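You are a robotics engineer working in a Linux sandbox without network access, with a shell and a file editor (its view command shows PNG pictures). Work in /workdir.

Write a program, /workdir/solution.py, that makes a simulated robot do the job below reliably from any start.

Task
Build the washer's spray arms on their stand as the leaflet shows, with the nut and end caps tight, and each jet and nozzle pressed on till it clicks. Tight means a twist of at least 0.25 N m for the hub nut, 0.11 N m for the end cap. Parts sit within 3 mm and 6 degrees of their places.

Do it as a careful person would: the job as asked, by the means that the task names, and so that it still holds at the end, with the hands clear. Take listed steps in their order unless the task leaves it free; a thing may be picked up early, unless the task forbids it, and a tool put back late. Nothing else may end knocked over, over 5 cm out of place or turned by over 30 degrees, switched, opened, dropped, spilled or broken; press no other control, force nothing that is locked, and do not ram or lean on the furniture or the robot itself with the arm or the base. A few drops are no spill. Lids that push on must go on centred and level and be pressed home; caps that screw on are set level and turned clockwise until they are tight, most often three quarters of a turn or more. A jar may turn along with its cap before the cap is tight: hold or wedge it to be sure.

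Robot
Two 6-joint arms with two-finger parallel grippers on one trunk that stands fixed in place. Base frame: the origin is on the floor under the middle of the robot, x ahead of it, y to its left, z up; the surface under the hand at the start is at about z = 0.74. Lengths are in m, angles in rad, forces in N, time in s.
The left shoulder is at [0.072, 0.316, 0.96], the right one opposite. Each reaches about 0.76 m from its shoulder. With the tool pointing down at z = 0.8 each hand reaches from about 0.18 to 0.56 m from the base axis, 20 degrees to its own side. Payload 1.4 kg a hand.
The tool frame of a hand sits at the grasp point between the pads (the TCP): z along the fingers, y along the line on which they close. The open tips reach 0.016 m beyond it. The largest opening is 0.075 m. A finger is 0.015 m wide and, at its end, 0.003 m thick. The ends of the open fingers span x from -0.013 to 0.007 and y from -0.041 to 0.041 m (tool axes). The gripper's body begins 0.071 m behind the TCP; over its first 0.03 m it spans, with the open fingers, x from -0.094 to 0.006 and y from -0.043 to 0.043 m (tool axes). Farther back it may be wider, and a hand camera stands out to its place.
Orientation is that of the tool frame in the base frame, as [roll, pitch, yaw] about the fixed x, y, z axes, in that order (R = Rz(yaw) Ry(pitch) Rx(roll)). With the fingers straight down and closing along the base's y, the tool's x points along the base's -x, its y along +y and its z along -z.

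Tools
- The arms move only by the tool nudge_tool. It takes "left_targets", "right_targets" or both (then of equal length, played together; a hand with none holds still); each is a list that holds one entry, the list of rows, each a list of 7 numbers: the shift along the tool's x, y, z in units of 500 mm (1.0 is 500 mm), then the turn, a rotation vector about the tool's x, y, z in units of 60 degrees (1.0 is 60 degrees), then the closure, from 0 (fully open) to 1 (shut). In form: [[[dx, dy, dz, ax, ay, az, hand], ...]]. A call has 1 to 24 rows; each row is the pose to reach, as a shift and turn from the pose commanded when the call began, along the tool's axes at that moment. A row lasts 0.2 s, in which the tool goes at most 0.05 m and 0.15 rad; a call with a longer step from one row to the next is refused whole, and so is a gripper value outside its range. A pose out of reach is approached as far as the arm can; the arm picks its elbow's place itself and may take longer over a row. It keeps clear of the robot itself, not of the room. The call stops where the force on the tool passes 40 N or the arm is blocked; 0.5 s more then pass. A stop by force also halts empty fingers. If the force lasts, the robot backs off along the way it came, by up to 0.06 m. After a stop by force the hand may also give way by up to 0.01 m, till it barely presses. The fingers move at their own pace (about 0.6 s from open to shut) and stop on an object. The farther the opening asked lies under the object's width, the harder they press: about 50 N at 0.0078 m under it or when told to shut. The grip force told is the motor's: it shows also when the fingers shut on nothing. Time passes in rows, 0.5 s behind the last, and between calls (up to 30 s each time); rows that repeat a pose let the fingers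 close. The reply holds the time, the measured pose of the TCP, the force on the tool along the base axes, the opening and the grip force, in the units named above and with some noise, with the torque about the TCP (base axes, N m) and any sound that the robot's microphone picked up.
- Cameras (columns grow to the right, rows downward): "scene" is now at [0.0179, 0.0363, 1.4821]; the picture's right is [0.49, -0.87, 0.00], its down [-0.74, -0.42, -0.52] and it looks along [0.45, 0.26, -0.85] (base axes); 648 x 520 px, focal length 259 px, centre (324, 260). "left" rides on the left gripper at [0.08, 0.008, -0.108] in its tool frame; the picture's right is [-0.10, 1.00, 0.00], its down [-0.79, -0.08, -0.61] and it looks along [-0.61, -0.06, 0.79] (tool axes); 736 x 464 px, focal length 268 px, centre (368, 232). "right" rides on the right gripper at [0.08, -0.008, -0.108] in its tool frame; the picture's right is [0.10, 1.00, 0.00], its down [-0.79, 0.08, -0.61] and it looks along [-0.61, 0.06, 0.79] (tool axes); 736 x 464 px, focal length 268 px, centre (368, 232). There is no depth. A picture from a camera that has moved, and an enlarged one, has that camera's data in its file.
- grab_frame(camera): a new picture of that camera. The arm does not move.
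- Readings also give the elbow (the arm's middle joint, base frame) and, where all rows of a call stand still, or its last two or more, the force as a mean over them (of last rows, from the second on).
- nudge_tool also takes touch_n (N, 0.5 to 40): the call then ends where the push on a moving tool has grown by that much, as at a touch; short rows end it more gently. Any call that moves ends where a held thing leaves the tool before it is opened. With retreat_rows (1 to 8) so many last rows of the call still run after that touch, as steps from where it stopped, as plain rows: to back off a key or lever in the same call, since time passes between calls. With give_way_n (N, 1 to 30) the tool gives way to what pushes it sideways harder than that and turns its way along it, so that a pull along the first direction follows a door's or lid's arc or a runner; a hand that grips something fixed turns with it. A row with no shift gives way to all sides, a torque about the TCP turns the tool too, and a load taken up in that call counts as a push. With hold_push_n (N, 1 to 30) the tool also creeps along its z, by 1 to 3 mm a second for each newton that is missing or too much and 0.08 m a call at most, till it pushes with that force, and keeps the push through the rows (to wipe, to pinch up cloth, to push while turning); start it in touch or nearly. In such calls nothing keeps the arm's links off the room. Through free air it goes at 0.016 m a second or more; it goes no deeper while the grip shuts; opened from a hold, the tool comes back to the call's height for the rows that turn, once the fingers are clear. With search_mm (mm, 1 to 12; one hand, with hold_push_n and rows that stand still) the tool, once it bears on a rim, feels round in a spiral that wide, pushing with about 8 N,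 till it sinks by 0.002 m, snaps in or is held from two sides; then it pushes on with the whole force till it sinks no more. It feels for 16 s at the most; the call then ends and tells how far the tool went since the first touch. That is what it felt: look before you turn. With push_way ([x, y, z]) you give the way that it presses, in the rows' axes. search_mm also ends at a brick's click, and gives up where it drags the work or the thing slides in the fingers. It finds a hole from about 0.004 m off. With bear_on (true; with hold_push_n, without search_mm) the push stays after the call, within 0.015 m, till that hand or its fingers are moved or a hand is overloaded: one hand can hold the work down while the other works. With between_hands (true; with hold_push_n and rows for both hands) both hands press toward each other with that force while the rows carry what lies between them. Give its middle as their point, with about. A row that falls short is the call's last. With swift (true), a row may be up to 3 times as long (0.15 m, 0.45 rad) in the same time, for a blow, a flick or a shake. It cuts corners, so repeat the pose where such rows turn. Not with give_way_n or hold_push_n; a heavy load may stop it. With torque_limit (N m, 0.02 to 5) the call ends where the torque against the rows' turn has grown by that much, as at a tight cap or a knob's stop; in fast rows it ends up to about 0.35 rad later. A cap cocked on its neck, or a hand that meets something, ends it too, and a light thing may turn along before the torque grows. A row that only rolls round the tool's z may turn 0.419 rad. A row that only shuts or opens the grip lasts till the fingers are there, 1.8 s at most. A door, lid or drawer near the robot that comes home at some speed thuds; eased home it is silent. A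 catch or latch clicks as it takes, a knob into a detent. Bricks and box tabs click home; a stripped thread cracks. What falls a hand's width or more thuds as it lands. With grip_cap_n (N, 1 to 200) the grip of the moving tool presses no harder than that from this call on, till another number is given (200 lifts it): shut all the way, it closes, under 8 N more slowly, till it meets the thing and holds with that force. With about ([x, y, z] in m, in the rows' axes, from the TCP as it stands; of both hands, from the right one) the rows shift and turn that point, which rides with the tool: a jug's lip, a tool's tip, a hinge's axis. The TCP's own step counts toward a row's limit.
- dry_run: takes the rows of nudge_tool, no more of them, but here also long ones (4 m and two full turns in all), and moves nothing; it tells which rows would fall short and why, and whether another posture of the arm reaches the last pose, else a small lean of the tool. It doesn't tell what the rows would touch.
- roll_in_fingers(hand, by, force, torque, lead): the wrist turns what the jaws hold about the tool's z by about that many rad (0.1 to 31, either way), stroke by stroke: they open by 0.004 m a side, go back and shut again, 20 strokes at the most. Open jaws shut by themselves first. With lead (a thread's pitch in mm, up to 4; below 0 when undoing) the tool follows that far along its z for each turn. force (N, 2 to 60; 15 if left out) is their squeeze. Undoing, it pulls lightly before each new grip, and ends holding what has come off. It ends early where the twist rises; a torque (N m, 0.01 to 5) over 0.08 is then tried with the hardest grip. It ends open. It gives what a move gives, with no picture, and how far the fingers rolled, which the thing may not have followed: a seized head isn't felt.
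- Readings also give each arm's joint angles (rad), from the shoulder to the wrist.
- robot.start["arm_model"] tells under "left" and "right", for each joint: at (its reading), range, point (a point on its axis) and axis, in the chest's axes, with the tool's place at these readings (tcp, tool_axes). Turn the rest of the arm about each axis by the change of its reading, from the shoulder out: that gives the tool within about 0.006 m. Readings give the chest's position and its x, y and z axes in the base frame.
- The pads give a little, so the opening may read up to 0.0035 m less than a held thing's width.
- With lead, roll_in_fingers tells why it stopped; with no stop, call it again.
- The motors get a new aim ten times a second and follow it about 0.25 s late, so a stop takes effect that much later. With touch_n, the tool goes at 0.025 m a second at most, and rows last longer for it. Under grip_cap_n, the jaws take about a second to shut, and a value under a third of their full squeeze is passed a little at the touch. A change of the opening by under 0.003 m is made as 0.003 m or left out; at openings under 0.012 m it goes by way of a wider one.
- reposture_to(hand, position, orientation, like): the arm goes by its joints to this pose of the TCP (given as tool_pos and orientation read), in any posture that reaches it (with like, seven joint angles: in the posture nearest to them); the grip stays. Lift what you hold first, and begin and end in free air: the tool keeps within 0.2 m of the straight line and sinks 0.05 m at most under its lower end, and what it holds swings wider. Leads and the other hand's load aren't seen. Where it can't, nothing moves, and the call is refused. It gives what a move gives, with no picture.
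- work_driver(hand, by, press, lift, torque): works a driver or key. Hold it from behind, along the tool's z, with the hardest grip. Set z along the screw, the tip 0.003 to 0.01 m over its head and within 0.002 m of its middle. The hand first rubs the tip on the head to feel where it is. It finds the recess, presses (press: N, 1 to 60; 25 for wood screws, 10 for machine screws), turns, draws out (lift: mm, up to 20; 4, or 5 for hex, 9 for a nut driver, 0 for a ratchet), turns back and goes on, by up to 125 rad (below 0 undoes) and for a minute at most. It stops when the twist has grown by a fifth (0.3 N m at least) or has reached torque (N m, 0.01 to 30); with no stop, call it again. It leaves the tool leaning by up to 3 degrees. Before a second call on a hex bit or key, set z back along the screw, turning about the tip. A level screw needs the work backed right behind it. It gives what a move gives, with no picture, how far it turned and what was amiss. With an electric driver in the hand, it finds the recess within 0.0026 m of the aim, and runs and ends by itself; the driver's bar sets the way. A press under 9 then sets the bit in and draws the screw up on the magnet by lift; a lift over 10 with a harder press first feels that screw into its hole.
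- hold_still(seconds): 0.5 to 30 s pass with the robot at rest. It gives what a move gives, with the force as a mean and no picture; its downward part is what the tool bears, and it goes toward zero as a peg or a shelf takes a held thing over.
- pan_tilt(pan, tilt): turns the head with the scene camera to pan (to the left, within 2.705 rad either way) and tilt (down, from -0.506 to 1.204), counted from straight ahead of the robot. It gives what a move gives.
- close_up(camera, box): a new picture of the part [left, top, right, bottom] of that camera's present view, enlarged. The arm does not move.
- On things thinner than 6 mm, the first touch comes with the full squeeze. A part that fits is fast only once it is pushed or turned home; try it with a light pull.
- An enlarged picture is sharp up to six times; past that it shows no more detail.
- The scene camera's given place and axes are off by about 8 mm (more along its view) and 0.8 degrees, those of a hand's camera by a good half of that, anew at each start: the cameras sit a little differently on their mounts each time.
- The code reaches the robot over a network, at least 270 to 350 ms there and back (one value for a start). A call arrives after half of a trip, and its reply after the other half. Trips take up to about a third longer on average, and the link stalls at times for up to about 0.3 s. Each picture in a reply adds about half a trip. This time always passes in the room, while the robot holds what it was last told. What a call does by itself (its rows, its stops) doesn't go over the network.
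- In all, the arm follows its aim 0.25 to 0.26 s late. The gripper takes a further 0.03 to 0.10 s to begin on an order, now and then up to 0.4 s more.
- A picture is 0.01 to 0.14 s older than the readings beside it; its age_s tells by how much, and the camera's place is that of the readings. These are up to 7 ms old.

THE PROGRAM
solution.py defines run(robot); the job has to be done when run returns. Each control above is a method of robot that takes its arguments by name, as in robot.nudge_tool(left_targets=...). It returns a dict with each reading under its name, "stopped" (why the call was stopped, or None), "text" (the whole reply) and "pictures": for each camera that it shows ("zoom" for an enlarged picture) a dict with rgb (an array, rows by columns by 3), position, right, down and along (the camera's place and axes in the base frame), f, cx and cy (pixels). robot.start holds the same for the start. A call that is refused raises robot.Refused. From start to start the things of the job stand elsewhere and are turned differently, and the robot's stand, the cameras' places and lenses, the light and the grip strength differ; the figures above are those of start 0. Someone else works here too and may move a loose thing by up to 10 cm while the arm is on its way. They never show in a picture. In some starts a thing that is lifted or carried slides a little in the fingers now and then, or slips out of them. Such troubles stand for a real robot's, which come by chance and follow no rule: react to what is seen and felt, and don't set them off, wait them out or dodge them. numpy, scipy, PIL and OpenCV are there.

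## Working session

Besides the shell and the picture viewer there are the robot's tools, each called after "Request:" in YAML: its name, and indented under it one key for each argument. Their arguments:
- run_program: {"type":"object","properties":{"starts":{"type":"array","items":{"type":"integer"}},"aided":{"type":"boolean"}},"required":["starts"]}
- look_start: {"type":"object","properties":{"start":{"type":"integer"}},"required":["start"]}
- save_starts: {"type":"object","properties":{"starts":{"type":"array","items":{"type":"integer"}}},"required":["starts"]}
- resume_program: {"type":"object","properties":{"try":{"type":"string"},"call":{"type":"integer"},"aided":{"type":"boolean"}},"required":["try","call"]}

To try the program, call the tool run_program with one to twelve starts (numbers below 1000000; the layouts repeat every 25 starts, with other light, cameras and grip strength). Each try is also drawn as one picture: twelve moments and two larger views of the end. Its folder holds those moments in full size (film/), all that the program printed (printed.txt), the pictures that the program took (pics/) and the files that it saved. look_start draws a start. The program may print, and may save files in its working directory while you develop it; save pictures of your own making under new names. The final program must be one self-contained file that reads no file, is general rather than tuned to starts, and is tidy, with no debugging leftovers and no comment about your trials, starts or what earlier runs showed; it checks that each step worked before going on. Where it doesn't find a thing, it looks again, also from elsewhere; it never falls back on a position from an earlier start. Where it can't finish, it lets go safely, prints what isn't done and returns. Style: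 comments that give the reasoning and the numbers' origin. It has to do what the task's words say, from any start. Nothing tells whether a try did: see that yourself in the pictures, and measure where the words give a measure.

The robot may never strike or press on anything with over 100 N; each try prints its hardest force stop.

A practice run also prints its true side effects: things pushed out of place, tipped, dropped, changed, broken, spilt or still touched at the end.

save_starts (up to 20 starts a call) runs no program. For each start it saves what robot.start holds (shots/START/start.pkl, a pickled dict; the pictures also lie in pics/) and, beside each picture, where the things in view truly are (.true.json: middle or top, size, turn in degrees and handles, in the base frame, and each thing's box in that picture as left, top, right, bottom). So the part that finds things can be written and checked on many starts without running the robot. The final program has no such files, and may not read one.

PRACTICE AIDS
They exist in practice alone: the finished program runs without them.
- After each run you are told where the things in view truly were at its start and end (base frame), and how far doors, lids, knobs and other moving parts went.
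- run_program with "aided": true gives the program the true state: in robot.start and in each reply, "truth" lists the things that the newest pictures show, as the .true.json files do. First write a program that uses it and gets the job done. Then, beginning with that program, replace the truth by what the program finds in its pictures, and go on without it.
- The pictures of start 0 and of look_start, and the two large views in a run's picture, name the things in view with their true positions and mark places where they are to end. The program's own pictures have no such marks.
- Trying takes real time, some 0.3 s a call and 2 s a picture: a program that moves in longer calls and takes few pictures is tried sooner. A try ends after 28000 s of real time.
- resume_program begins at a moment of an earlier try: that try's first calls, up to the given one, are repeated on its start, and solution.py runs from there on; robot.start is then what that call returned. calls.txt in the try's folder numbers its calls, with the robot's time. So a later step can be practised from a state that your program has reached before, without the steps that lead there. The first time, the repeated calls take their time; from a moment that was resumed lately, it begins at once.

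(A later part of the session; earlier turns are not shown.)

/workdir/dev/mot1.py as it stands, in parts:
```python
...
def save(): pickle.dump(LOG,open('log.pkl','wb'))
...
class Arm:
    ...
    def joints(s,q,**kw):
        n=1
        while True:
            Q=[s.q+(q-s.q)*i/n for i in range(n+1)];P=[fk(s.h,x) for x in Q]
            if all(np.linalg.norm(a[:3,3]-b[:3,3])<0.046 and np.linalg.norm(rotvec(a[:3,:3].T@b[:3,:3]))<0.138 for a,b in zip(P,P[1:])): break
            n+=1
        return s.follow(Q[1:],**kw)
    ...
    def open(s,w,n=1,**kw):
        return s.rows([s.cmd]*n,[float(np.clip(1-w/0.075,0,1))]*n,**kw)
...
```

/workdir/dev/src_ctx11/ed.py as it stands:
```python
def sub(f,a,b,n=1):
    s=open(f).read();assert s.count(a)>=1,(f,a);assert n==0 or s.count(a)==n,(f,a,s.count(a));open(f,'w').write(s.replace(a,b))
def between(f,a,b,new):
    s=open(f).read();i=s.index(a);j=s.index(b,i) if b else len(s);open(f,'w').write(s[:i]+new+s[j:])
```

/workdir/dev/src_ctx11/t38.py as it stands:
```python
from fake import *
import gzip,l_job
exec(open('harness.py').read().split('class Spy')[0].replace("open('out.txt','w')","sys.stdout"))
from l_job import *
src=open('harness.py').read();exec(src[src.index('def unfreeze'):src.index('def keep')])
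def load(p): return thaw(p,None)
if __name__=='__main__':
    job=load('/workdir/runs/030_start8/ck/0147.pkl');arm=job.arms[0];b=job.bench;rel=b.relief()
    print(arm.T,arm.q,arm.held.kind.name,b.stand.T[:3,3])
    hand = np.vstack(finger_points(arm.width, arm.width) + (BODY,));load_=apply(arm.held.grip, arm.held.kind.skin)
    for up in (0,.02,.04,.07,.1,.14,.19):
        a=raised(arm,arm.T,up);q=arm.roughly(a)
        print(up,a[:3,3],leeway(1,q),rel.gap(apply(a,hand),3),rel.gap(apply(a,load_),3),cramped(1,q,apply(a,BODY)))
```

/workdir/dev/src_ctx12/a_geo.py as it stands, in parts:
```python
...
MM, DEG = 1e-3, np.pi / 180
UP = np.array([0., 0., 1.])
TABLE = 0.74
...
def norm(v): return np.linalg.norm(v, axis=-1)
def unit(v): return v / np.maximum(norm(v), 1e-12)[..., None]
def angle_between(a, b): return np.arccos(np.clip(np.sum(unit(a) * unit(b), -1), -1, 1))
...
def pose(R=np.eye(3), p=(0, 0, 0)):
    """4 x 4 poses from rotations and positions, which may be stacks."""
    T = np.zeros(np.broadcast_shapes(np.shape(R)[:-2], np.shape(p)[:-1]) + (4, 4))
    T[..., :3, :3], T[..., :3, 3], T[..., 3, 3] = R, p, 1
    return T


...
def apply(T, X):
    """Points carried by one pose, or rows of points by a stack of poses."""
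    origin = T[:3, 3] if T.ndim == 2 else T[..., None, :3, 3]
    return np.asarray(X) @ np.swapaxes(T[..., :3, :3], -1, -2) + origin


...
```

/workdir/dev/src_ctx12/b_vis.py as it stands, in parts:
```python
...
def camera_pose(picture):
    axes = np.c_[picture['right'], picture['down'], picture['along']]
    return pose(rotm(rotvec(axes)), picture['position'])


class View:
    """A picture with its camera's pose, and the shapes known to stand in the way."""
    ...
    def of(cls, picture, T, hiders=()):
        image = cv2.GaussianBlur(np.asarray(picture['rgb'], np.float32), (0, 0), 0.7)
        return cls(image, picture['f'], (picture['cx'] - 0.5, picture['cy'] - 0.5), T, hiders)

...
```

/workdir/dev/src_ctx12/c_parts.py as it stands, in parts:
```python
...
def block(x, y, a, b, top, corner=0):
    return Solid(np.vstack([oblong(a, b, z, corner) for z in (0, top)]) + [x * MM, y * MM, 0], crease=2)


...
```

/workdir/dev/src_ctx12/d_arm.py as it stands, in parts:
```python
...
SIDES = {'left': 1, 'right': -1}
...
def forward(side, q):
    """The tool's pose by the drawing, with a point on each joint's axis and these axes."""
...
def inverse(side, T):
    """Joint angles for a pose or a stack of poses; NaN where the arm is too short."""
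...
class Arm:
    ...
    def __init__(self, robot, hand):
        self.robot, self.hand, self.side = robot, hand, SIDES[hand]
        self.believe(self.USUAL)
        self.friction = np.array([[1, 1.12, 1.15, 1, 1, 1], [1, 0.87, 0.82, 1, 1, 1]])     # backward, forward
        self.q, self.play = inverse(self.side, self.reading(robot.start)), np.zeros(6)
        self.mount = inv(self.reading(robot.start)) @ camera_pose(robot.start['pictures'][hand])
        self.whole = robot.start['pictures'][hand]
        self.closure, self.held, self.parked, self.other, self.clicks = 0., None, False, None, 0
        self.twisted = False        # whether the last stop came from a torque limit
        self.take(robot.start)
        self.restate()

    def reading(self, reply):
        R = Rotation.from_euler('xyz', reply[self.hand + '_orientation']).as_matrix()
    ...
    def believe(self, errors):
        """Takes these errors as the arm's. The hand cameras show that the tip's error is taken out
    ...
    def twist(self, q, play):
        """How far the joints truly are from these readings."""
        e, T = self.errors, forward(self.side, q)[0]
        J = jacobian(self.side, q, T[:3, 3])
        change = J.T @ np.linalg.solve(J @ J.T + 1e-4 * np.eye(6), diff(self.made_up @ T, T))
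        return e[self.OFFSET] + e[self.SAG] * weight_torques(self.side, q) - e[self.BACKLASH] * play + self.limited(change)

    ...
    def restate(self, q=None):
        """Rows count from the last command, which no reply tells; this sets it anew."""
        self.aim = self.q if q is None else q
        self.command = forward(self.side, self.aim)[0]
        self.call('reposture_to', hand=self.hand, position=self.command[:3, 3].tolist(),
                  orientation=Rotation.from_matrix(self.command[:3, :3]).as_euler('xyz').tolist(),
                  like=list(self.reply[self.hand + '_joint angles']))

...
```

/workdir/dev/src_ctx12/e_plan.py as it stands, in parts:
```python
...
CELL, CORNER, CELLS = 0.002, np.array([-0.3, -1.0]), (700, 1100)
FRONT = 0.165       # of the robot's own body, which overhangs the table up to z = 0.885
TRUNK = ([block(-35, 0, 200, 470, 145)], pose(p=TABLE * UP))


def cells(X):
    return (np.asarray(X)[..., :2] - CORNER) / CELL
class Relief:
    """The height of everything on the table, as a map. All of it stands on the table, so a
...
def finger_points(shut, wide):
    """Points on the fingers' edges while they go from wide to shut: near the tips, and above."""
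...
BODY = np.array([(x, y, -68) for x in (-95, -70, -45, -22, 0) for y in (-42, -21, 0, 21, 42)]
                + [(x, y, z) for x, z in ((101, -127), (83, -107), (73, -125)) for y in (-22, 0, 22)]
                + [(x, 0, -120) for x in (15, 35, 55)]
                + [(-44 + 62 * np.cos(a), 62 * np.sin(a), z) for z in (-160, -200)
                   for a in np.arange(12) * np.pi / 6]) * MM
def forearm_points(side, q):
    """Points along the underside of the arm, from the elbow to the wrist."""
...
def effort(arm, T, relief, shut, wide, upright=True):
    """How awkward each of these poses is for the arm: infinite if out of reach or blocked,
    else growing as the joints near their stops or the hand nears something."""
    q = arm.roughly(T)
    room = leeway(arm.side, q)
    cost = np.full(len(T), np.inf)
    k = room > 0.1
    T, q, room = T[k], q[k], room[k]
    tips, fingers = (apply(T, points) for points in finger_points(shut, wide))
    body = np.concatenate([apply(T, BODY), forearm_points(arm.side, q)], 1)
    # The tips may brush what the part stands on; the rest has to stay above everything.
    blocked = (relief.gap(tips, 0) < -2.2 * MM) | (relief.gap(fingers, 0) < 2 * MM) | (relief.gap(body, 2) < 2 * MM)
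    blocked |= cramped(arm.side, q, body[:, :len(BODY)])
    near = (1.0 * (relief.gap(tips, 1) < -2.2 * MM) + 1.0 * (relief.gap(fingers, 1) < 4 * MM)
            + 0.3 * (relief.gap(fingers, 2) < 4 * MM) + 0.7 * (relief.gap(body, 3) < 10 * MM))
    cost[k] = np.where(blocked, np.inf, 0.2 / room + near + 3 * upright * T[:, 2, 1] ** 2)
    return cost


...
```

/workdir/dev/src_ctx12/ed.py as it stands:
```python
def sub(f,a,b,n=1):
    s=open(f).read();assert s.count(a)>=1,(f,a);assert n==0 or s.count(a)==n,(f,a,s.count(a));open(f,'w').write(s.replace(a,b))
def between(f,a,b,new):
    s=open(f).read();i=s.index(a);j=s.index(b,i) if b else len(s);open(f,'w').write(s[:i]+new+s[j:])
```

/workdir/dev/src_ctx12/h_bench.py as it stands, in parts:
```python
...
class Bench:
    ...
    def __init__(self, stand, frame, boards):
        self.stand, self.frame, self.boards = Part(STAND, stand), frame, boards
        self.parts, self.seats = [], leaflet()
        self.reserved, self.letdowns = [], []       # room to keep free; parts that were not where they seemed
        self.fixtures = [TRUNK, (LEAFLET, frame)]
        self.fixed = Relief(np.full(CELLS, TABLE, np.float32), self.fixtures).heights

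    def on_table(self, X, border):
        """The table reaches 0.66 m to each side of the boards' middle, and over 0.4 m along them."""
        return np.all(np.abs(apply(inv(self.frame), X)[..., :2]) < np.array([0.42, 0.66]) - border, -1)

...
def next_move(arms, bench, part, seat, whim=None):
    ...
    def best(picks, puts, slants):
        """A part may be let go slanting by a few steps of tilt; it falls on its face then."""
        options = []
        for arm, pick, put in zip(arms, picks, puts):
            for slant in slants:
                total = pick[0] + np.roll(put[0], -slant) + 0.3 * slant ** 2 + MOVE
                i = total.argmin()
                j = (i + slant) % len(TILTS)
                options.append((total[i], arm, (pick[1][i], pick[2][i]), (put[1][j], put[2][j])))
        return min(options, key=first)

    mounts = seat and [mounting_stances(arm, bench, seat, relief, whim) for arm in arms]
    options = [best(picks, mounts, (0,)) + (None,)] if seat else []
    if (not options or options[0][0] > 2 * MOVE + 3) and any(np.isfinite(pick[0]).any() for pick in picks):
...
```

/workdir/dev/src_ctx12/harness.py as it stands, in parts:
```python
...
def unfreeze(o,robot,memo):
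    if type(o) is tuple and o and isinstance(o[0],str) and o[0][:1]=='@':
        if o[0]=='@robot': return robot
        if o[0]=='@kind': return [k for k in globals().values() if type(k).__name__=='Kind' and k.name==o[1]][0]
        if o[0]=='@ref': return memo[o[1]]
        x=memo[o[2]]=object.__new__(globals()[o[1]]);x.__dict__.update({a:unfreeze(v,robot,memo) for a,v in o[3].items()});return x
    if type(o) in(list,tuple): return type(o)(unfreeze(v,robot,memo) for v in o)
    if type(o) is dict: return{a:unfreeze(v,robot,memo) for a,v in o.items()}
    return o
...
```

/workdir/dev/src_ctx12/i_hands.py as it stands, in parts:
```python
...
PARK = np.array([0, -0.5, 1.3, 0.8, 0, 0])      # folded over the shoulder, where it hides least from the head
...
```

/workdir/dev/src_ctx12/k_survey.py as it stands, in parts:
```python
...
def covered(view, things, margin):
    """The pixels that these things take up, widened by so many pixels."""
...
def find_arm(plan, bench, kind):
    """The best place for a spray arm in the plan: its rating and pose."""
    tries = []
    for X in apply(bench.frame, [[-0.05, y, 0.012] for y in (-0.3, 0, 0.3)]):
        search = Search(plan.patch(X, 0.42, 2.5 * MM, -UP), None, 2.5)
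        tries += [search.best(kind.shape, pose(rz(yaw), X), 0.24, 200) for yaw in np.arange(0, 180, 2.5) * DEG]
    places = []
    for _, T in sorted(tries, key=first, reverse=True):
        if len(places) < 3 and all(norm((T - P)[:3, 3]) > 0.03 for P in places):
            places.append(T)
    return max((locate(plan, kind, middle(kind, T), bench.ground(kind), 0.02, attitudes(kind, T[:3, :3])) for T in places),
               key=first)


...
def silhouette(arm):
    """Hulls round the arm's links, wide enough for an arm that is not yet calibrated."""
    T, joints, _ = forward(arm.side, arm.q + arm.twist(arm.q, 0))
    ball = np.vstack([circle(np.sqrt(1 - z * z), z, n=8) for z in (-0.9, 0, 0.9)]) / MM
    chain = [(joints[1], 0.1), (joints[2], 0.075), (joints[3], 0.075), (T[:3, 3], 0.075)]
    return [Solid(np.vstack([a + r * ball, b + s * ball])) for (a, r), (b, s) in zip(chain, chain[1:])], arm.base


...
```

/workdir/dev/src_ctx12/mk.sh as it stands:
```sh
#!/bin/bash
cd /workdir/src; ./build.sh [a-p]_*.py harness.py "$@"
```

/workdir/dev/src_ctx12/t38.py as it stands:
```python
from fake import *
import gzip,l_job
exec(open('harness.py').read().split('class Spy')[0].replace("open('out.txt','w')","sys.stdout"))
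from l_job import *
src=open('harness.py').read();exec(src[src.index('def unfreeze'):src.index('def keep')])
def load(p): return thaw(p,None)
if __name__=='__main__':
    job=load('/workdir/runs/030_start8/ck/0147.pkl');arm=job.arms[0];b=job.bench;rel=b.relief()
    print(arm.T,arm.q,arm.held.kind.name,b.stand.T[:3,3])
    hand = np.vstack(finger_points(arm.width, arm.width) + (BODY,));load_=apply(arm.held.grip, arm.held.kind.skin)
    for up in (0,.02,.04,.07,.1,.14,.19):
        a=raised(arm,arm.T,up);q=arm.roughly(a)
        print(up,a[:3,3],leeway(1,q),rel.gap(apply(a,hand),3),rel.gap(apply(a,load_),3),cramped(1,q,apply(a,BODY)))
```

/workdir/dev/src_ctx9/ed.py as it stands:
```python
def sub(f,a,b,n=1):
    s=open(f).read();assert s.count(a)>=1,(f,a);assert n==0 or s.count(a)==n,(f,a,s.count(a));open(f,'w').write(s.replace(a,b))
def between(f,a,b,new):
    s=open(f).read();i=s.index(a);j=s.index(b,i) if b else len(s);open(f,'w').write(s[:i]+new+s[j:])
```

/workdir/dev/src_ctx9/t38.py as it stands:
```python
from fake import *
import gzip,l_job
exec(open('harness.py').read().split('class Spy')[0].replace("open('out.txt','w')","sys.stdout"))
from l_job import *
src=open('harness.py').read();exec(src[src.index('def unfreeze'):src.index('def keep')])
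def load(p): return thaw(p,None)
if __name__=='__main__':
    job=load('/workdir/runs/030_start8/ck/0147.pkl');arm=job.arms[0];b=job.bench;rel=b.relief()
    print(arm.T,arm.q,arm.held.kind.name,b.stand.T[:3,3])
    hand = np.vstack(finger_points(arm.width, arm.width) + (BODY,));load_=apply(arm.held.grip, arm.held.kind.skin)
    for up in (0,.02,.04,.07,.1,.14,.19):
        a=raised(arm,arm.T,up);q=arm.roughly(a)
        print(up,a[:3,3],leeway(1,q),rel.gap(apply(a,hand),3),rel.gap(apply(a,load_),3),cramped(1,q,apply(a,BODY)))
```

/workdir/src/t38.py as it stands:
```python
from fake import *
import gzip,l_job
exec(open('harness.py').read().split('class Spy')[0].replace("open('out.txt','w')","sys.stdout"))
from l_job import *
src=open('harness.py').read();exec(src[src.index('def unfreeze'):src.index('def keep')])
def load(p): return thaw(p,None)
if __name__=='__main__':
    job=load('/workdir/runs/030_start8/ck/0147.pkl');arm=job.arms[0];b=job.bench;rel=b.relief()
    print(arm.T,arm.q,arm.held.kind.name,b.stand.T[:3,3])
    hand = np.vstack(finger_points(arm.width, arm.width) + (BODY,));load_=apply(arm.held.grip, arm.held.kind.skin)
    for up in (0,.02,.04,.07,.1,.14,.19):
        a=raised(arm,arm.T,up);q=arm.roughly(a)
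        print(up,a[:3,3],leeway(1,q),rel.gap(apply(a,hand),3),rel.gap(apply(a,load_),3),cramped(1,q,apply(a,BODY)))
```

View /workdir/pics/a.png

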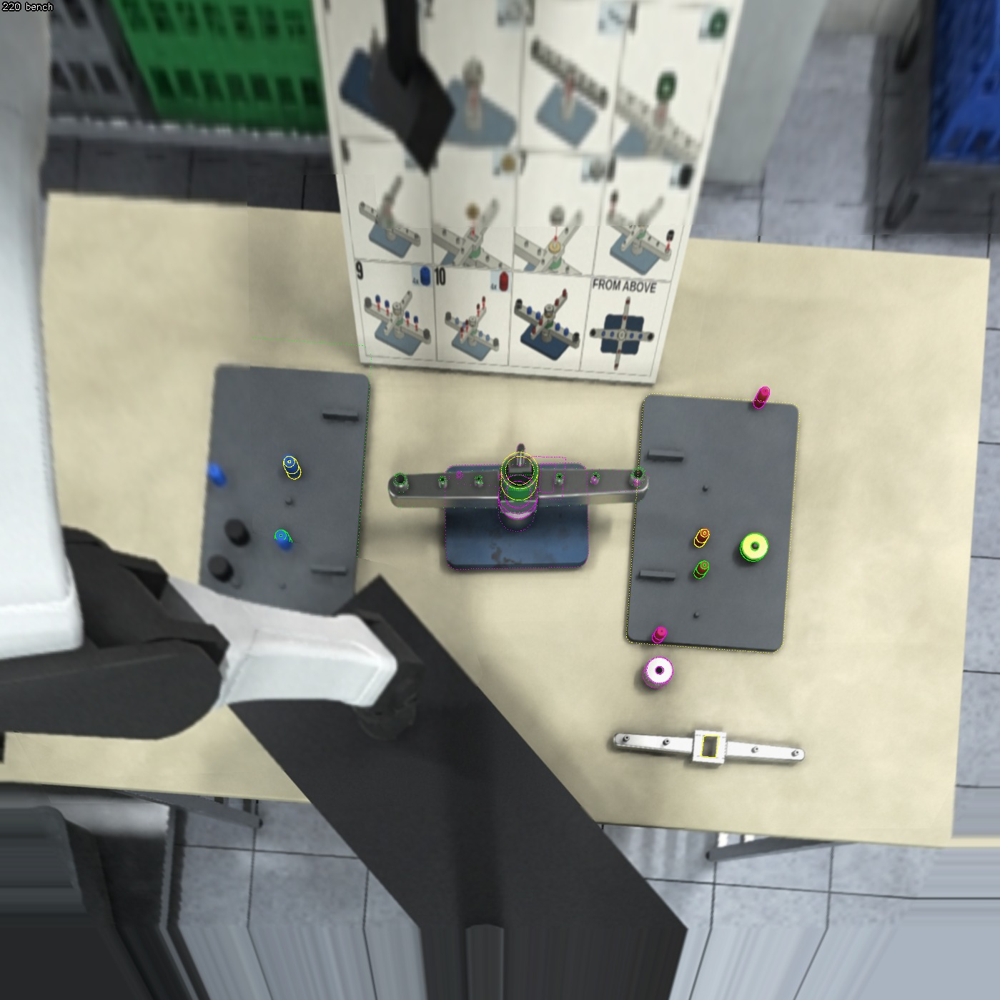

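```bash
cd /workdir/src && cat b_vis.py | sed -n '95,278p'; cat > t57.py <<'E'
from t38 import *
import glob,re
from scipy.spatial.transform import Rotation as Ro
for d in sorted(glob.glob('/workdir/runs/0[23]*_start*')):
    try: L=pickle.load(open(d+'/log.pkl','rb'))
    except Exception: continue
    for n,name,kw,r in L:
        if 'out of reach' in r['text'] and 'body' in r['text']:
            h='left' if 'left hand out' in r['text'] else 'right';s=SIDES[h]
            T=pose(Ro.from_euler('xyz',r[h+'_orientation']).as_matrix(),r[h+'_tool_pos']);q=inverse(s,T)
            B=apply(T,BODY);F=np.vstack([apply(T,p) for p in finger_points(.04,.06)]);A=forearm_points(s,q)
            def dist(X): 
                e=np.maximum(np.abs(X-[-.035,0,.885-.5])-[.2,.47,.5],0);k=norm(e).argmin();return round(norm(e).min(),3),int(k)
            print(d[-11:],n,h,T[:3,3],(q/DEG).round(),'body',dist(B),'fing',dist(F),'arm',dist(A),re.findall(r'short by [^)]*',r['text']))
E
python t57.py | cut -c1-220
```

```text
        image = cv2.GaussianBlur(np.asarray(picture['rgb'], np.float32), (0, 0), 0.7)
        return cls(image, picture['f'], (picture['cx'] - 0.5, picture['cy'] - 0.5), T, hiders)

    @property
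    def eye(self):
        return self.T[:3, 3]

    def project(self, X):
        c = apply(inv(self.T), X)
        return c[..., :2] / np.maximum(c[..., 2:], 1e-3) * self.f + self.centre

    def ray(self, uv):
        uv = (np.asarray(uv, float) - self.centre) / self.f
        return np.concatenate([uv, np.ones_like(uv[..., :1])], -1) @ self.T[:3, :3].T

    def on_level(self, uv, z):
        d = self.ray(uv)
        return self.eye + d * (z - self.eye[2]) / d[..., 2:]

    def shows(self, uv):
        inside = np.all((uv > 2) & (uv < self.size - 3), -1)
        u, v = np.moveaxis(np.clip(uv, 0, self.size - 1).astype(int), -1, 0)
        return inside & (self.valid[v, u] > 0)

    def patch(self, X, half, grain, along=None):
        """What a camera at the same place would show round X, with `grain` metres a pixel: aimed
        at X, or along a given way. Straight down gives a plan, in which sizes are true."""
        along = unit(X - self.eye) if along is None else along
        down = unit(np.cross(along, self.T[:3, 0]))
        R = np.c_[np.cross(down, along), down, along]
        at, n = (X - self.eye) @ R / grain, 2 * int(half / grain) + 1
        lens = lambda f, c: np.array([[f, 0, c[0]], [0, f, c[1]], [0, 0, 1]])
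        H = lens(self.f, self.centre) @ self.T[:3, :3].T @ R @ np.linalg.inv(lens(at[2], n // 2 - at))
        depth = max((X - self.eye) @ self.T[:3, 2], 0.05)
        smooth = cv2.GaussianBlur(self.image, (0, 0), 0.55 * self.f * grain / depth)
        flags = cv2.INTER_LINEAR | cv2.WARP_INVERSE_MAP
        image = cv2.warpPerspective(smooth, H, (n, n), flags=flags, borderMode=cv2.BORDER_REPLICATE)
        valid = cv2.erode(cv2.warpPerspective(self.valid, H, (n, n), flags=flags), np.ones((5, 5)))
        view = View(image, at[2], n // 2 - at[:2], pose(R, self.eye), (), valid)
        for shape, T in self.hiders:
            corners = [view.project(apply(T, piece.points)) for piece in shape]
            pieces = [piece for piece, uv in zip(shape, corners) if uv.max(0).min() > 0 and uv.min(0).max() < n]
            view.hiders += [(pieces, T)] if pieces else []
        return view

    def behind(self, hiders):
        return View(self.image, self.f, self.centre, self.T, hiders, self.valid)


def sample(image, uv):
    m = uv.astype(np.float32).reshape(-1, uv.shape[-2], 2)
    out = cv2.remap(image, m[..., 0], m[..., 1], cv2.INTER_LINEAR, borderMode=cv2.BORDER_REPLICATE)
    return out.reshape(uv.shape[:-1] + image.shape[2:])


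def visible_edges(shape, T, view, count):
    """Points spread over the edges that the view should show: on the shape, in the picture,
    the outward normal there, and the sort of edge."""
    eye = apply(inv(T), view.eye)
    edges = [piece.edges(eye) for piece in shape]
    owner = np.repeat(np.arange(len(shape)), [len(e[0]) for e in edges])
    a, b, out, sort = (np.concatenate(column) for column in zip(*edges))
    if not len(a):
        return a, a[:, :2], a[:, :2], sort
    seen = norm(np.cross(b - a, unit(a - eye))) / norm(a - eye)
    length = np.r_[0, np.cumsum(seen * np.array([piece.weight for piece in shape])[owner])]
    at = (np.arange(count) + 0.5) / count * length[-1]
    k = np.searchsorted(length, at) - 1
    X = a[k] + (b - a)[k] * ((at - length[k]) / np.diff(length)[k])[:, None]
    W = apply(T, X)
    uv = view.project(W)
    along, outward = (view.project(apply(T, X + 1e-4 * unit(d[k]))) - uv for d in (b - a, out))
    normal = unit(along[:, ::-1] * [1, -1])
    normal[np.sum(normal * outward, 1) < 0] *= -1
    ok = view.shows(uv) & ((W - view.eye) @ view.T[:3, 2] > 0.02)
    for i, piece in enumerate(shape):
        test = ok & (owner[k] != i)
        ok[test] = ~piece.hides(X[test], eye)
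    for other, place in view.hiders:
        there, from_there = apply(inv(place), W), apply(inv(place), view.eye)
        for piece in other:
            ok[ok] = ~piece.hides(there[ok], from_there)
    return X[ok], uv[ok], normal[ok], sort[k][ok]


def gradient(image):
    return [cv2.Sobel(image, cv2.CV_32F, *d, scale=1 / 8) for d in ((1, 0), (0, 1))]


class Search:
    """Slides a shape's edges over a patch and rates how well their directions agree with the
    picture's, from 0 for chance to 1. Contrast counts only up to a few grey levels a pixel,
    so dim edges weigh as much as highlights. `tint` mixes the colours so that the part is
    brighter than its ground; then its outline has a known sign, as the rim of a hole has.
    The rating falls if less than the share `least` of the edges is in view."""

    def __init__(self, patch, tint=None, floor=1.5, least=0.125):
        self.patch, self.tinted, self.least = patch, tint is not None, least
        gx, gy = gradient(patch.image)
        power = (gx * gx + gy * gy).mean(2) + floor ** 2
        fields = [((gx * gx - gy * gy).mean(2) / power, 2 * (gx * gy).mean(2) / power)]
        for mix in (tint if self.tinted else (0, 0, 0), (1 / 3,) * 3):
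            x, y = gx @ np.float32(mix), gy @ np.float32(mix)
            size = -np.sqrt(x * x + y * y + floor ** 2)
            fields.append((x / size, y / size))
        self.fields = [np.dstack(f) * patch.valid[..., None] for f in fields]

    def map(self, shape, T, reach, count=160):
        """The rating for each shift by up to `reach` pixels."""
        _, uv, normal, sort = visible_edges(shape, T, self.patch, count)
        if not self.tinted:
            sort = np.where(sort == OUTLINE, CREASE, sort)
        doubled = np.c_[normal[:, 0] ** 2 - normal[:, 1] ** 2, 2 * normal.prod(1)]
        weights = np.where(sort[:, None] == CREASE, doubled, normal).astype(np.float32)
        fields = [np.pad(f, ((reach,) * 2, (reach,) * 2, (0, 0))) for f in self.fields]
        n = 2 * reach + 1
        total = np.zeros((n, n), np.float32)
        for (u, v), w, s in zip(np.rint(uv).astype(int), weights, sort):
            total += fields[s][v:v + n, u:u + n] @ w
        return total / max(len(uv), count * self.least)

    def best(self, shape, T, reach, count=160):
        """The best rating within `reach` metres across the line of sight, and its pose."""
        view = self.patch
        grain = (T[:3, 3] - view.eye) @ view.T[:3, 2] / view.f
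        pixels = int(reach / grain)
        rating = self.map(shape, T, pixels, count)
        v, u = np.unravel_index(rating.argmax(), rating.shape)
        return rating.max(), shift(T, view.T[:3, :2] @ [u - pixels, v - pixels] * grain)


def nearest_edges(view, uv, normal, sort, reach, tint):
    """The sharpest edge within `reach` pixels across each point, nearer ones preferred;
    and its strength in grey levels a pixel."""
    step = max(0.5, reach / 16)
    d = np.arange(-reach - 2 * step, reach + 2.01 * step, step)
    line = uv[:, None] + d[:, None] * normal[:, None]
    aside = max(1, step) * normal[:, None, ::-1] * [-1, 1]
    profile = sum(sample(view.image, line + k * aside) for k in (-1, 0, 1)) / 3
    drop = (profile[:, :-2] - profile[:, 2:]) / 2 / min(step, 1.5)
    slope = norm(drop) / np.sqrt(3)
    slope[sort == HOLE] = np.maximum(drop[sort == HOLE].mean(2), 0)
    if tint is not None:
        slope[sort == OUTLINE] = np.maximum(drop[sort == OUTLINE] @ tint, 0)
    d, mid = d[2:-2], slope[:, 1:-1]
    peak = (mid >= slope[:, :-2]) & (mid > slope[:, 2:])
    k = np.where(peak, np.sqrt(mid) * np.exp(-0.7 * (d / reach) ** 2), 0).argmax(1)
    rows = np.arange(len(k))
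    left, top, right = (slope[rows, k + i] for i in range(3))
    fine = np.clip(0.5 * (left - right) / np.minimum(left - 2 * top + right, -1e-6), -0.5, 0.5)
    return uv + (d[k] + step * fine)[:, None] * normal, np.where(peak[rows, k], top, 0)


def refine(views, shape, T, expected, prior, reaches, tint=None, count=300):
    """Pulls the pose on to the pictures' edges, with an ever shorter reach (Gauss-Newton,
    with outliers weighed down). Gives the pose, the share of edge points met, and the
    pose's weight matrix."""
    H, share = prior, 0.
    for reach in reaches:
        found = []
        for view in views:
            X, uv, normal, sort = visible_edges(shape, T, view, count)
            if len(X) >= 8:
                pixels = max(2., reach * view.f / norm(apply(T, X.mean(0)) - view.eye))
                at, slope = nearest_edges(view, uv, normal, sort, pixels, tint)
                found.append((view, X, at, normal, np.clip(slope - 0.5, 0, 1), pixels))
        for tolerance in (0.6, 0.4, 0.25, 0.18) if found else ():
            H, pull, met = prior.copy(), -prior @ diff(T, expected), []
            for view, X, at, normal, trust, pixels in found:
                W = apply(T, X)
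                miss = np.sum((at - view.project(W)) * normal, 1)
                c = apply(inv(view.T), W)
                g = np.c_[normal, -np.sum(normal * c[:, :2], 1) / c[:, 2]] * view.f / c[:, 2:]
                g = g @ view.T[:3, :3].T
                J = np.c_[g, np.cross(W - T[:3, 3], g)]
                scale = max(0.5, pixels * tolerance)
                # Neighbouring points err alike, so a picture counts as 40 points at most.
                w = trust / (1 + (miss / scale) ** 2) ** 2 / scale ** 2 * min(1, 40 / len(miss))
                H += J.T @ (J * w[:, None])
                pull += J.T @ (miss * w)
                met.append((np.abs(miss) < max(1., 0.3 * pixels)) & (trust > 0.3))
            T, share = moved(T, np.linalg.solve(H, pull)), np.concatenate(met).mean()
    return T, share, H

/026_start6 23 left [0.2709 0.2988 0.9273] [ -7. -49. 154.  31. -15. -27.] body (0.056, 30) fing (0.08, 73) arm (0.183, 7) ['short by 0.006 m and 0.105 rad']
/030_start6 57 right [0.1247 0.0732 0.9805] [ 97.  -1. 120.  24.  28. -57.] body (0.113, 24) fing (0.061, 5) arm (0.212, 7) ['short by 0.016 m and 0.017 rad']
/030_start6 89 right [0.1246 0.0733 0.9979] [ 97.  -2. 117.  28.  28. -57.] body (0.131, 24) fing (0.078, 5) arm (0.229, 7) ['short by 0.016 m and 0.017 rad']
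/030_start6 121 right [0.125  0.0723 0.9787] [ 97.  -1. 120.  24.  28. -57.] body (0.112, 24) fing (0.059, 5) arm (0.211, 7) ['short by 0.014 m and 0.017 rad']
035_start10 191 left [ 0.2079 -0.0798  0.8553] [-70.  36.  85.  51.   3.  18.] body (0.038, 20) fing (0.0, 59) arm (0.16, 7) ['short by 0.007 m and 0.0 rad']
035_start10 208 left [ 0.2072 -0.0769  0.8583] [-69.  31.  93.  44.   5.  18.] body (0.04, 20) fing (0.002, 59) arm (0.162, 7) ['short by 0.01 m and 0.017 rad']
035_start10 225 left [ 0.2076 -0.079   0.8587] [-69.  31.  92.  44.   4.  18.] body (0.04, 20) fing (0.002, 59) arm (0.162, 7) ['short by 0.009 m and 0.017 rad']
035_start10 242 left [ 0.2076 -0.0769  0.8558] [-68.  27.  99.  37.   7.  19.] body (0.036, 20) fing (0.0, 59) arm (0.157, 7) ['short by 0.007 m and 0.0 rad']
035_start10 259 left [ 0.2082 -0.0767  0.8552] [-69.  31.  93.  44.   4.  18.] body (0.037, 20) fing (0.0, 59) arm (0.159, 7) ['short by 0.006 m and 0.0 rad']
035_start10 276 left [ 0.207  -0.0795  0.8533] [-70.  41.  78.  58.   1.  17.] body (0.036, 20) fing (0.0, 59) arm (0.156, 7) ['short by 0.006 m and 0.0 rad']
035_start10 293 left [ 0.205  -0.0799  0.8636] [-70.  39.  77.  59.   1.  17.] body (0.046, 20) fing (0.001, 51) arm (0.166, 7) ['short by 0.017 m and 0.0 rad']
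035_start11 813 right [0.22   0.085  0.8686] [ 66.  15. 120.   7.  -7. -10.] body (0.016, 30) fing (0.008, 57) arm (0.141, 7) ['short by 0.008 m and 0.017 rad']
035_start11 815 right [0.2199 0.0848 0.8687] [ 66.  15. 121.   6.  -7. -10.] body (0.015, 30) fing (0.008, 57) arm (0.14, 7) ['short by 0.004 m and 0.017 rad']
035_start11 817 right [0.2193 0.0844 0.8687] [ 66.  14. 121.   5.  -7. -10.] body (0.014, 30) fing (0.007, 57) arm (0.139, 7) ['short by 0.006 m and 0.017 rad']
035_start11 819 right [0.2191 0.0831 0.8683] [ 66.  14. 123.   4.  -7. -10.] body (0.012, 30) fing (0.007, 57) arm (0.137, 7) ['short by 0.006 m and 0.017 rad']
035_start11 836 right [0.2149 0.0783 0.8695] [ 66.  13. 122.   7.  -6.  -7.] body (0.018, 30) fing (0.005, 57) arm (0.142, 7) ['short by 0.003 m and 0.017 rad']
035_start11 838 right [0.2147 0.0784 0.8693] [ 66.  13. 122.   6.  -6.  -7.] body (0.016, 30) fing (0.005, 57) arm (0.141, 7) ['short by 0.009 m and 0.017 rad']
035_start11 840 right [0.2149 0.0782 0.8693] [ 66.  13. 123.   6.  -6.  -7.] body (0.016, 30) fing (0.005, 57) arm (0.14, 7) ['short by 0.004 m and 0.017 rad']
035_start11 842 right [0.2149 0.0778 0.8692] [ 66.  13. 123.   6.  -6.  -7.] body (0.015, 30) fing (0.005, 57) arm (0.14, 7) ['short by 0.005 m and 0.017 rad']
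035_start11 844 right [0.2146 0.0767 0.8689] [ 66.  12. 124.   5.  -6.  -7.] body (0.014, 30) fing (0.004, 57) arm (0.138, 7) ['short by 0.004 m and 0.017 rad']
035_start11 863 right [0.2114 0.0699 0.8699] [ 66.  11. 125.   5.  -6.  -8.] body (0.016, 30) fing (0.004, 57) arm (0.14, 7) ['short by 0.004 m and 0.017 rad']
035_start11 865 right [0.2113 0.0704 0.8699] [ 66.  11. 125.   5.  -6.  -8.] body (0.015, 30) fing (0.004, 57) arm (0.139, 7) ['short by 0.009 m and 0.017 rad']
035_start11 867 right [0.2117 0.0703 0.8698] [ 66.  11. 125.   5.  -6.  -8.] body (0.014, 30) fing (0.004, 57) arm (0.139, 7) ['short by 0.003 m and 0.017 rad']
035_start11 869 right [0.2115 0.0702 0.8699] [ 66.  11. 126.   4.  -6.  -8.] body (0.014, 30) fing (0.004, 57) arm (0.138, 7) ['short by 0.01 m and 0.035 rad']
035_start11 871 right [0.2113 0.0698 0.8697] [ 66.  10. 126.   3.  -6.  -8.] body (0.013, 30) fing (0.003, 57) arm (0.137, 7) ['short by 0.01 m and 0.035 rad']
```

```bash
cd /workdir/src && cat > /tmp/e.py <<'E'
from ed import *
sub('e_plan.py',"""TRUNK = ([block(-35, 0, 200, 470, 145)], pose(p=TABLE * UP))
""","""TRUNK = ([block(-35, 0, 200, 470, 145)], pose(p=TABLE * UP))
# The robot keeps 8 mm off it by its own readings, which may be another 10 mm out.
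NEAR_TRUNK = ([block(-35, 0, 218, 485, 160)], TRUNK[1])
""")
sub('h_bench.py',"self.fixed = Relief(np.full(CELLS, TABLE, np.float32), self.fixtures).heights","self.fixed = Relief(np.full(CELLS, TABLE, np.float32), self.fixtures + [NEAR_TRUNK]).heights")
sub('e_plan.py',"""    cost[k] = np.where(blocked""","""    for P in arm.stops:
        near += 3 * ((norm((T - P)[:, :2, 3]) < 0.06) & (angle_between(T[:, :3, 0], P[:3, 0]) < 0.5))
    cost[k] = np.where(blocked""")
sub('e_plan.py',"else growing as the joints near their stops or the hand nears something.","else growing as the joints near their ends, the hand nears something, or it was stopped there before.")
sub('d_arm.py',"""        self.twisted = False        # whether the last stop came from a torque limit
""","""        self.twisted, self.stops = False, []        # whether the last stop came from a torque limit; poses of other stops
""")
sub('d_arm.py',"""                self.restate()
                return False
""","""                self.stops += [] if self.twisted else [self.T]
                self.restate()
                return False
""")
sub('k_survey.py',"for X in apply(bench.frame, [[-0.05, y, 0.012] for y in (-0.3, 0, 0.3)]):","for X in apply(bench.frame, [[x, y, 0.012] for x in (-0.2, 0.15) for y in (-0.4, 0, 0.4)]):")
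sub('k_survey.py',"if len(places) < 3 and all(","if len(places) < 3 and bench.on_table(T[:3, 3], 0) and all(")
sub('k_survey.py',"""               key=first)


def find_parts""","""               key=first, default=(0, bench.frame))


def find_parts""")
sub('k_survey.py',"chain = [(joints[1], 0.1), (joints[2], 0.075), (joints[3], 0.075), (T[:3, 3], 0.075)]","chain = [(joints[1], 0.07), (joints[2], 0.06), (joints[3], 0.06), (T[:3, 3], 0.07)]")
sub('harness.py',"x.__dict__.update(","x.__dict__.update({'stops':[]} if o[1]=='Arm' else {});x.__dict__.update(")
E
PYTHONPATH=. python /tmp/e.py; ls /workdir/runs/035_start6/pics | head -30 | tr '\n' ' '; ls /workdir/runs/035_start6/pics | wc -l; cat replay.py | head -40; cat r4.py
```

```text
000_left.json 000_left.png 000_right.json 000_right.png 000_scene.json 000_scene.png 006_scene.json 006_scene.png 007_zoom.json 007_zoom.png 008_zoom.json 008_zoom.png 009_zoom.json 009_zoom.png 010_zoom.json 010_zoom.png 011_zoom.json 011_zoom.png 012_zoom.json 012_zoom.png 016_zoom.json 016_zoom.png 020_zoom.json 020_zoom.png 022_zoom.json 022_zoom.png 026_zoom.json 026_zoom.png 029_zoom.json 029_zoom.png 304
"""Offline replay of a recorded try: S,robot,job=load('017',ck) ; the solution's calls get the recorded replies."""
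import sys,os,glob,json,pickle,importlib.util,numpy as np
from PIL import Image
class End(BaseException): pass
class Replay:
    class Refused(Exception): pass
    def __init__(s,d,S):
        s.S=S;L=pickle.load(open(d+'/log.pkl','rb'));s.log={l[0]:l for l in L}
        pics=sorted([f for f in glob.glob(d+'/pics/*.png') if not os.path.basename(f).startswith('000')],key=lambda f:int(os.path.basename(f).split('_')[0]))
        ns=[l[0] for l in L if l[1] in('close_up','grab_frame')];s.pics=dict(zip(ns,pics[len(pics)-len(ns):]))
        s.start=pickle.load(open(d+'/start.pkl','rb')) if os.path.exists(d+'/start.pkl') else {}
    def __getattr__(s,name):
        def f(**kw):
            n=s.S.STATE['n']
            if n not in s.log or s.log[n][1]!=name: raise End('call %d %s differs'%(n,name))
            r=dict(s.log[n][3]);r.setdefault('text','')
            if n in s.pics:
                p=json.load(open(s.pics[n][:-3]+'json'));p['rgb']=np.array(Image.open(s.pics[n]).convert('RGB'))
                r['pictures']={'zoom' if name=='close_up' else kw['camera']:p}
            return r
        return f
def load(run,ck=None,out='/workdir/runs/rep'):
    d=sorted(glob.glob('/workdir/runs/%s*'%run))[-1]
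    os.system('rm -rf %s; mkdir -p %s'%(out,out));os.chdir(out)
    spec=importlib.util.spec_from_file_location('S','/workdir/solution.py');S=importlib.util.module_from_spec(spec);sys.modules['S']=S;spec.loader.exec_module(S)
    S.OUT=sys.stdout
    robot=S.Spy(Replay(d,S))
    return S,robot,(S.thaw(d+'/ck/%04d.pkl'%ck,robot) if ck is not None else None)
from replay import *
S,robot,job=load('033_start5',588)
job.robot.robot.start={}
try: job.fill(job.bench.seats[job.done])
except End as e: print(e)
```

```bash
cd /workdir/src && cat > t58.py <<'E'
from t38 import *
import json,glob
from PIL import Image
ims=[]
for st in (6,7,9,12):
    d='/workdir/runs/035_start%d'%st
    job=load(sorted(glob.glob(d+'/ck/*.pkl'))[0])
    f=sorted(glob.glob(d+'/pics/*_scene.png'))[1];p=json.load(open(f[:-3]+'json'));p['rgb']=np.array(Image.open(f).convert('RGB'))
    for a in job.arms: a.believe(a.USUAL);a.q=PARK.copy()
    v=View.of(p,camera_pose(p));m=covered(v,[silhouette(a) for a in job.arms],0)
    im=p['rgb'].copy();im[m&~(cv2.erode(np.uint8(m),np.ones((3,3)))>0)]=(255,0,255);ims.append(im)
Image.fromarray(np.vstack([np.hstack(ims[:2]),np.hstack(ims[2:])])).save('/workdir/pics/a.png')
E
python t58.py
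```

```text
(no output)
```

View /workdir/pics/a.png

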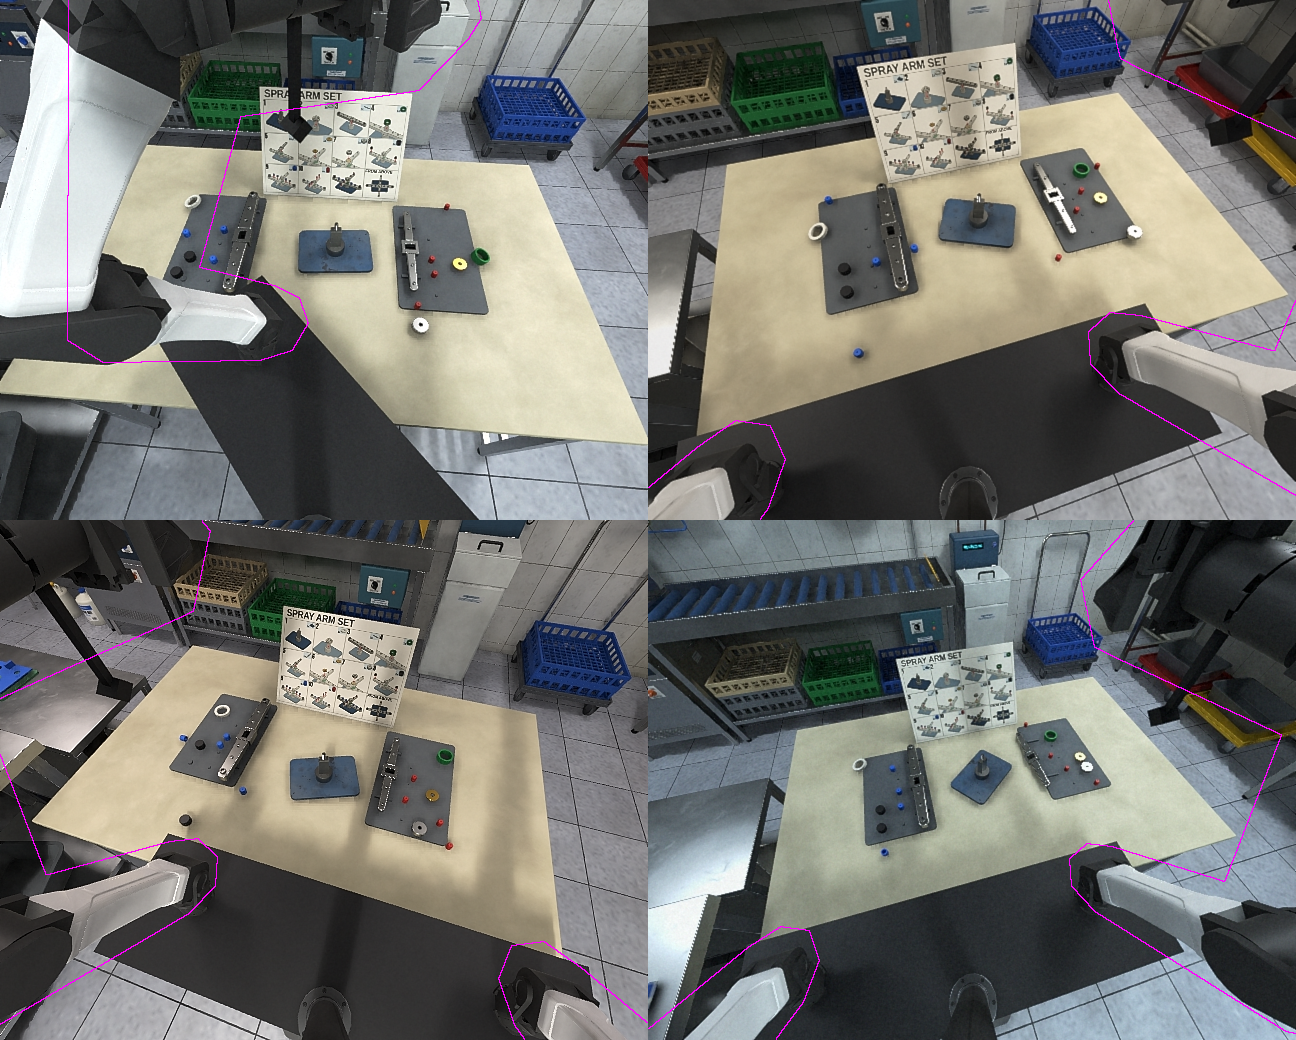

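```bash
cd /workdir/src && cat > /tmp/e.py <<'E'
from ed import *
sub('k_survey.py',"T, joints, _ = forward(arm.side, arm.q + arm.twist(arm.q, 0))","T, joints, axes = forward(arm.side, arm.q + arm.twist(arm.q, 0))\n    kink = joints[2] + 0.06 * unit(np.cross(joints[3] - joints[2], axes[2]))")
sub('k_survey.py',"chain = [(joints[1], 0.07), (joints[2], 0.06), (joints[3], 0.06), (T[:3, 3], 0.07)]","chain = [(joints[1], 0.065), (joints[2], 0.05), (kink, 0.045), (joints[3], 0.045), (T[:3, 3], 0.07)]")
E
PYTHONPATH=. python /tmp/e.py; python t58.py; python -c "
from PIL import Image
Image.open('/workdir/pics/a.png').resize((972,780)).save('/workdir/pics/a.png')"
```

```text
(no output)
```

View /workdir/pics/a.png

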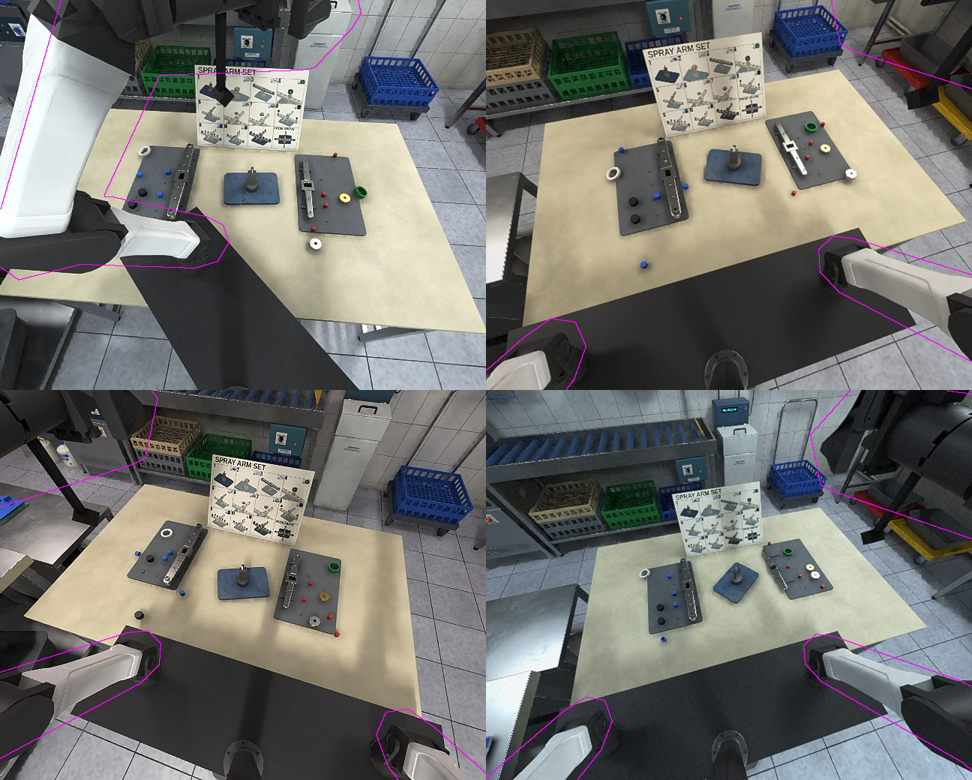

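```bash
cd /workdir/src && for s in 7 9 11 12 15 16; do echo == $s; grep -n "SETBACK\|REFUSED\|NOT ON\|rake \|thud\|Error\|blocker\|tight \|tighten\|skipped\|other way" /workdir/runs/035_start$s/out.txt | grep -v torque | sed 's/  */ /g' | cut -c1-110; done
```

```text
== 7
392: NOT ON 0
405: tighten right 235
446: tight 6.28 turns
471: tighten right 240
494: tight 3.01 turns
520: tighten right 230
550: tight 3.0 turns
== 9
396: tighten left 235
437: tight 6.31 turns
464: tighten left 230
491: tight 3.01 turns
516: tighten left 240
540: tight 3.02 turns
550: other way round 0.05
551:SETBACK the jet has been moved [('fill', 2446), ('fetch', 2392), ('pick', 1631), ('approach', 1618)]
679: other way round 0.59
== 11
378: tighten left 235
415: tight 6.29 turns
442: tighten right 235
464: tight 3.01 turns
489: tighten left 230
511: tight 3.02 turns
520: other way round 0.05
521:SETBACK the jet has been moved [('fill', 2446), ('fetch', 2392), ('pick', 1631), ('approach', 1618)]
828: NOT ON 0
850: NOT ON 1
874: NOT ON 2
875:SETBACK the nozzle does not go on [('fill', 2447), ('mount', 1945)]
== 12
271: NOT ON 0
406: tighten right 230
446: tight 6.3 turns
475: tighten right 230
502: tight 3.02 turns
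527: tighten left 230
557: tight 3.02 turns
658:SETBACK the fingers missed the jet [('fill', 2446), ('fetch', 2392), ('pick', 1643)]
720: NOT ON 0
== 15
277:SETBACK the spacer is not where it was [('fill', 2446), ('fetch', 2385), ('inspect', 1568)]
366: blocker None
367: rake 1.3 right [-47.6 15.2 0. ] tilt 68 [ 0.1903 0.9817 -0. ]
524: tighten left 235
561: tight 6.29 turns
587: tighten left 235
611: tight 3.01 turns
636: tighten left 230
663: tight 3.01 turns
== 16
387: tighten left 230
422: tight 6.29 turns
450: tighten left 230
475: tight 3.02 turns
502: tighten left 230
529: tight 3.0 turns
621: other way round 0.65
```

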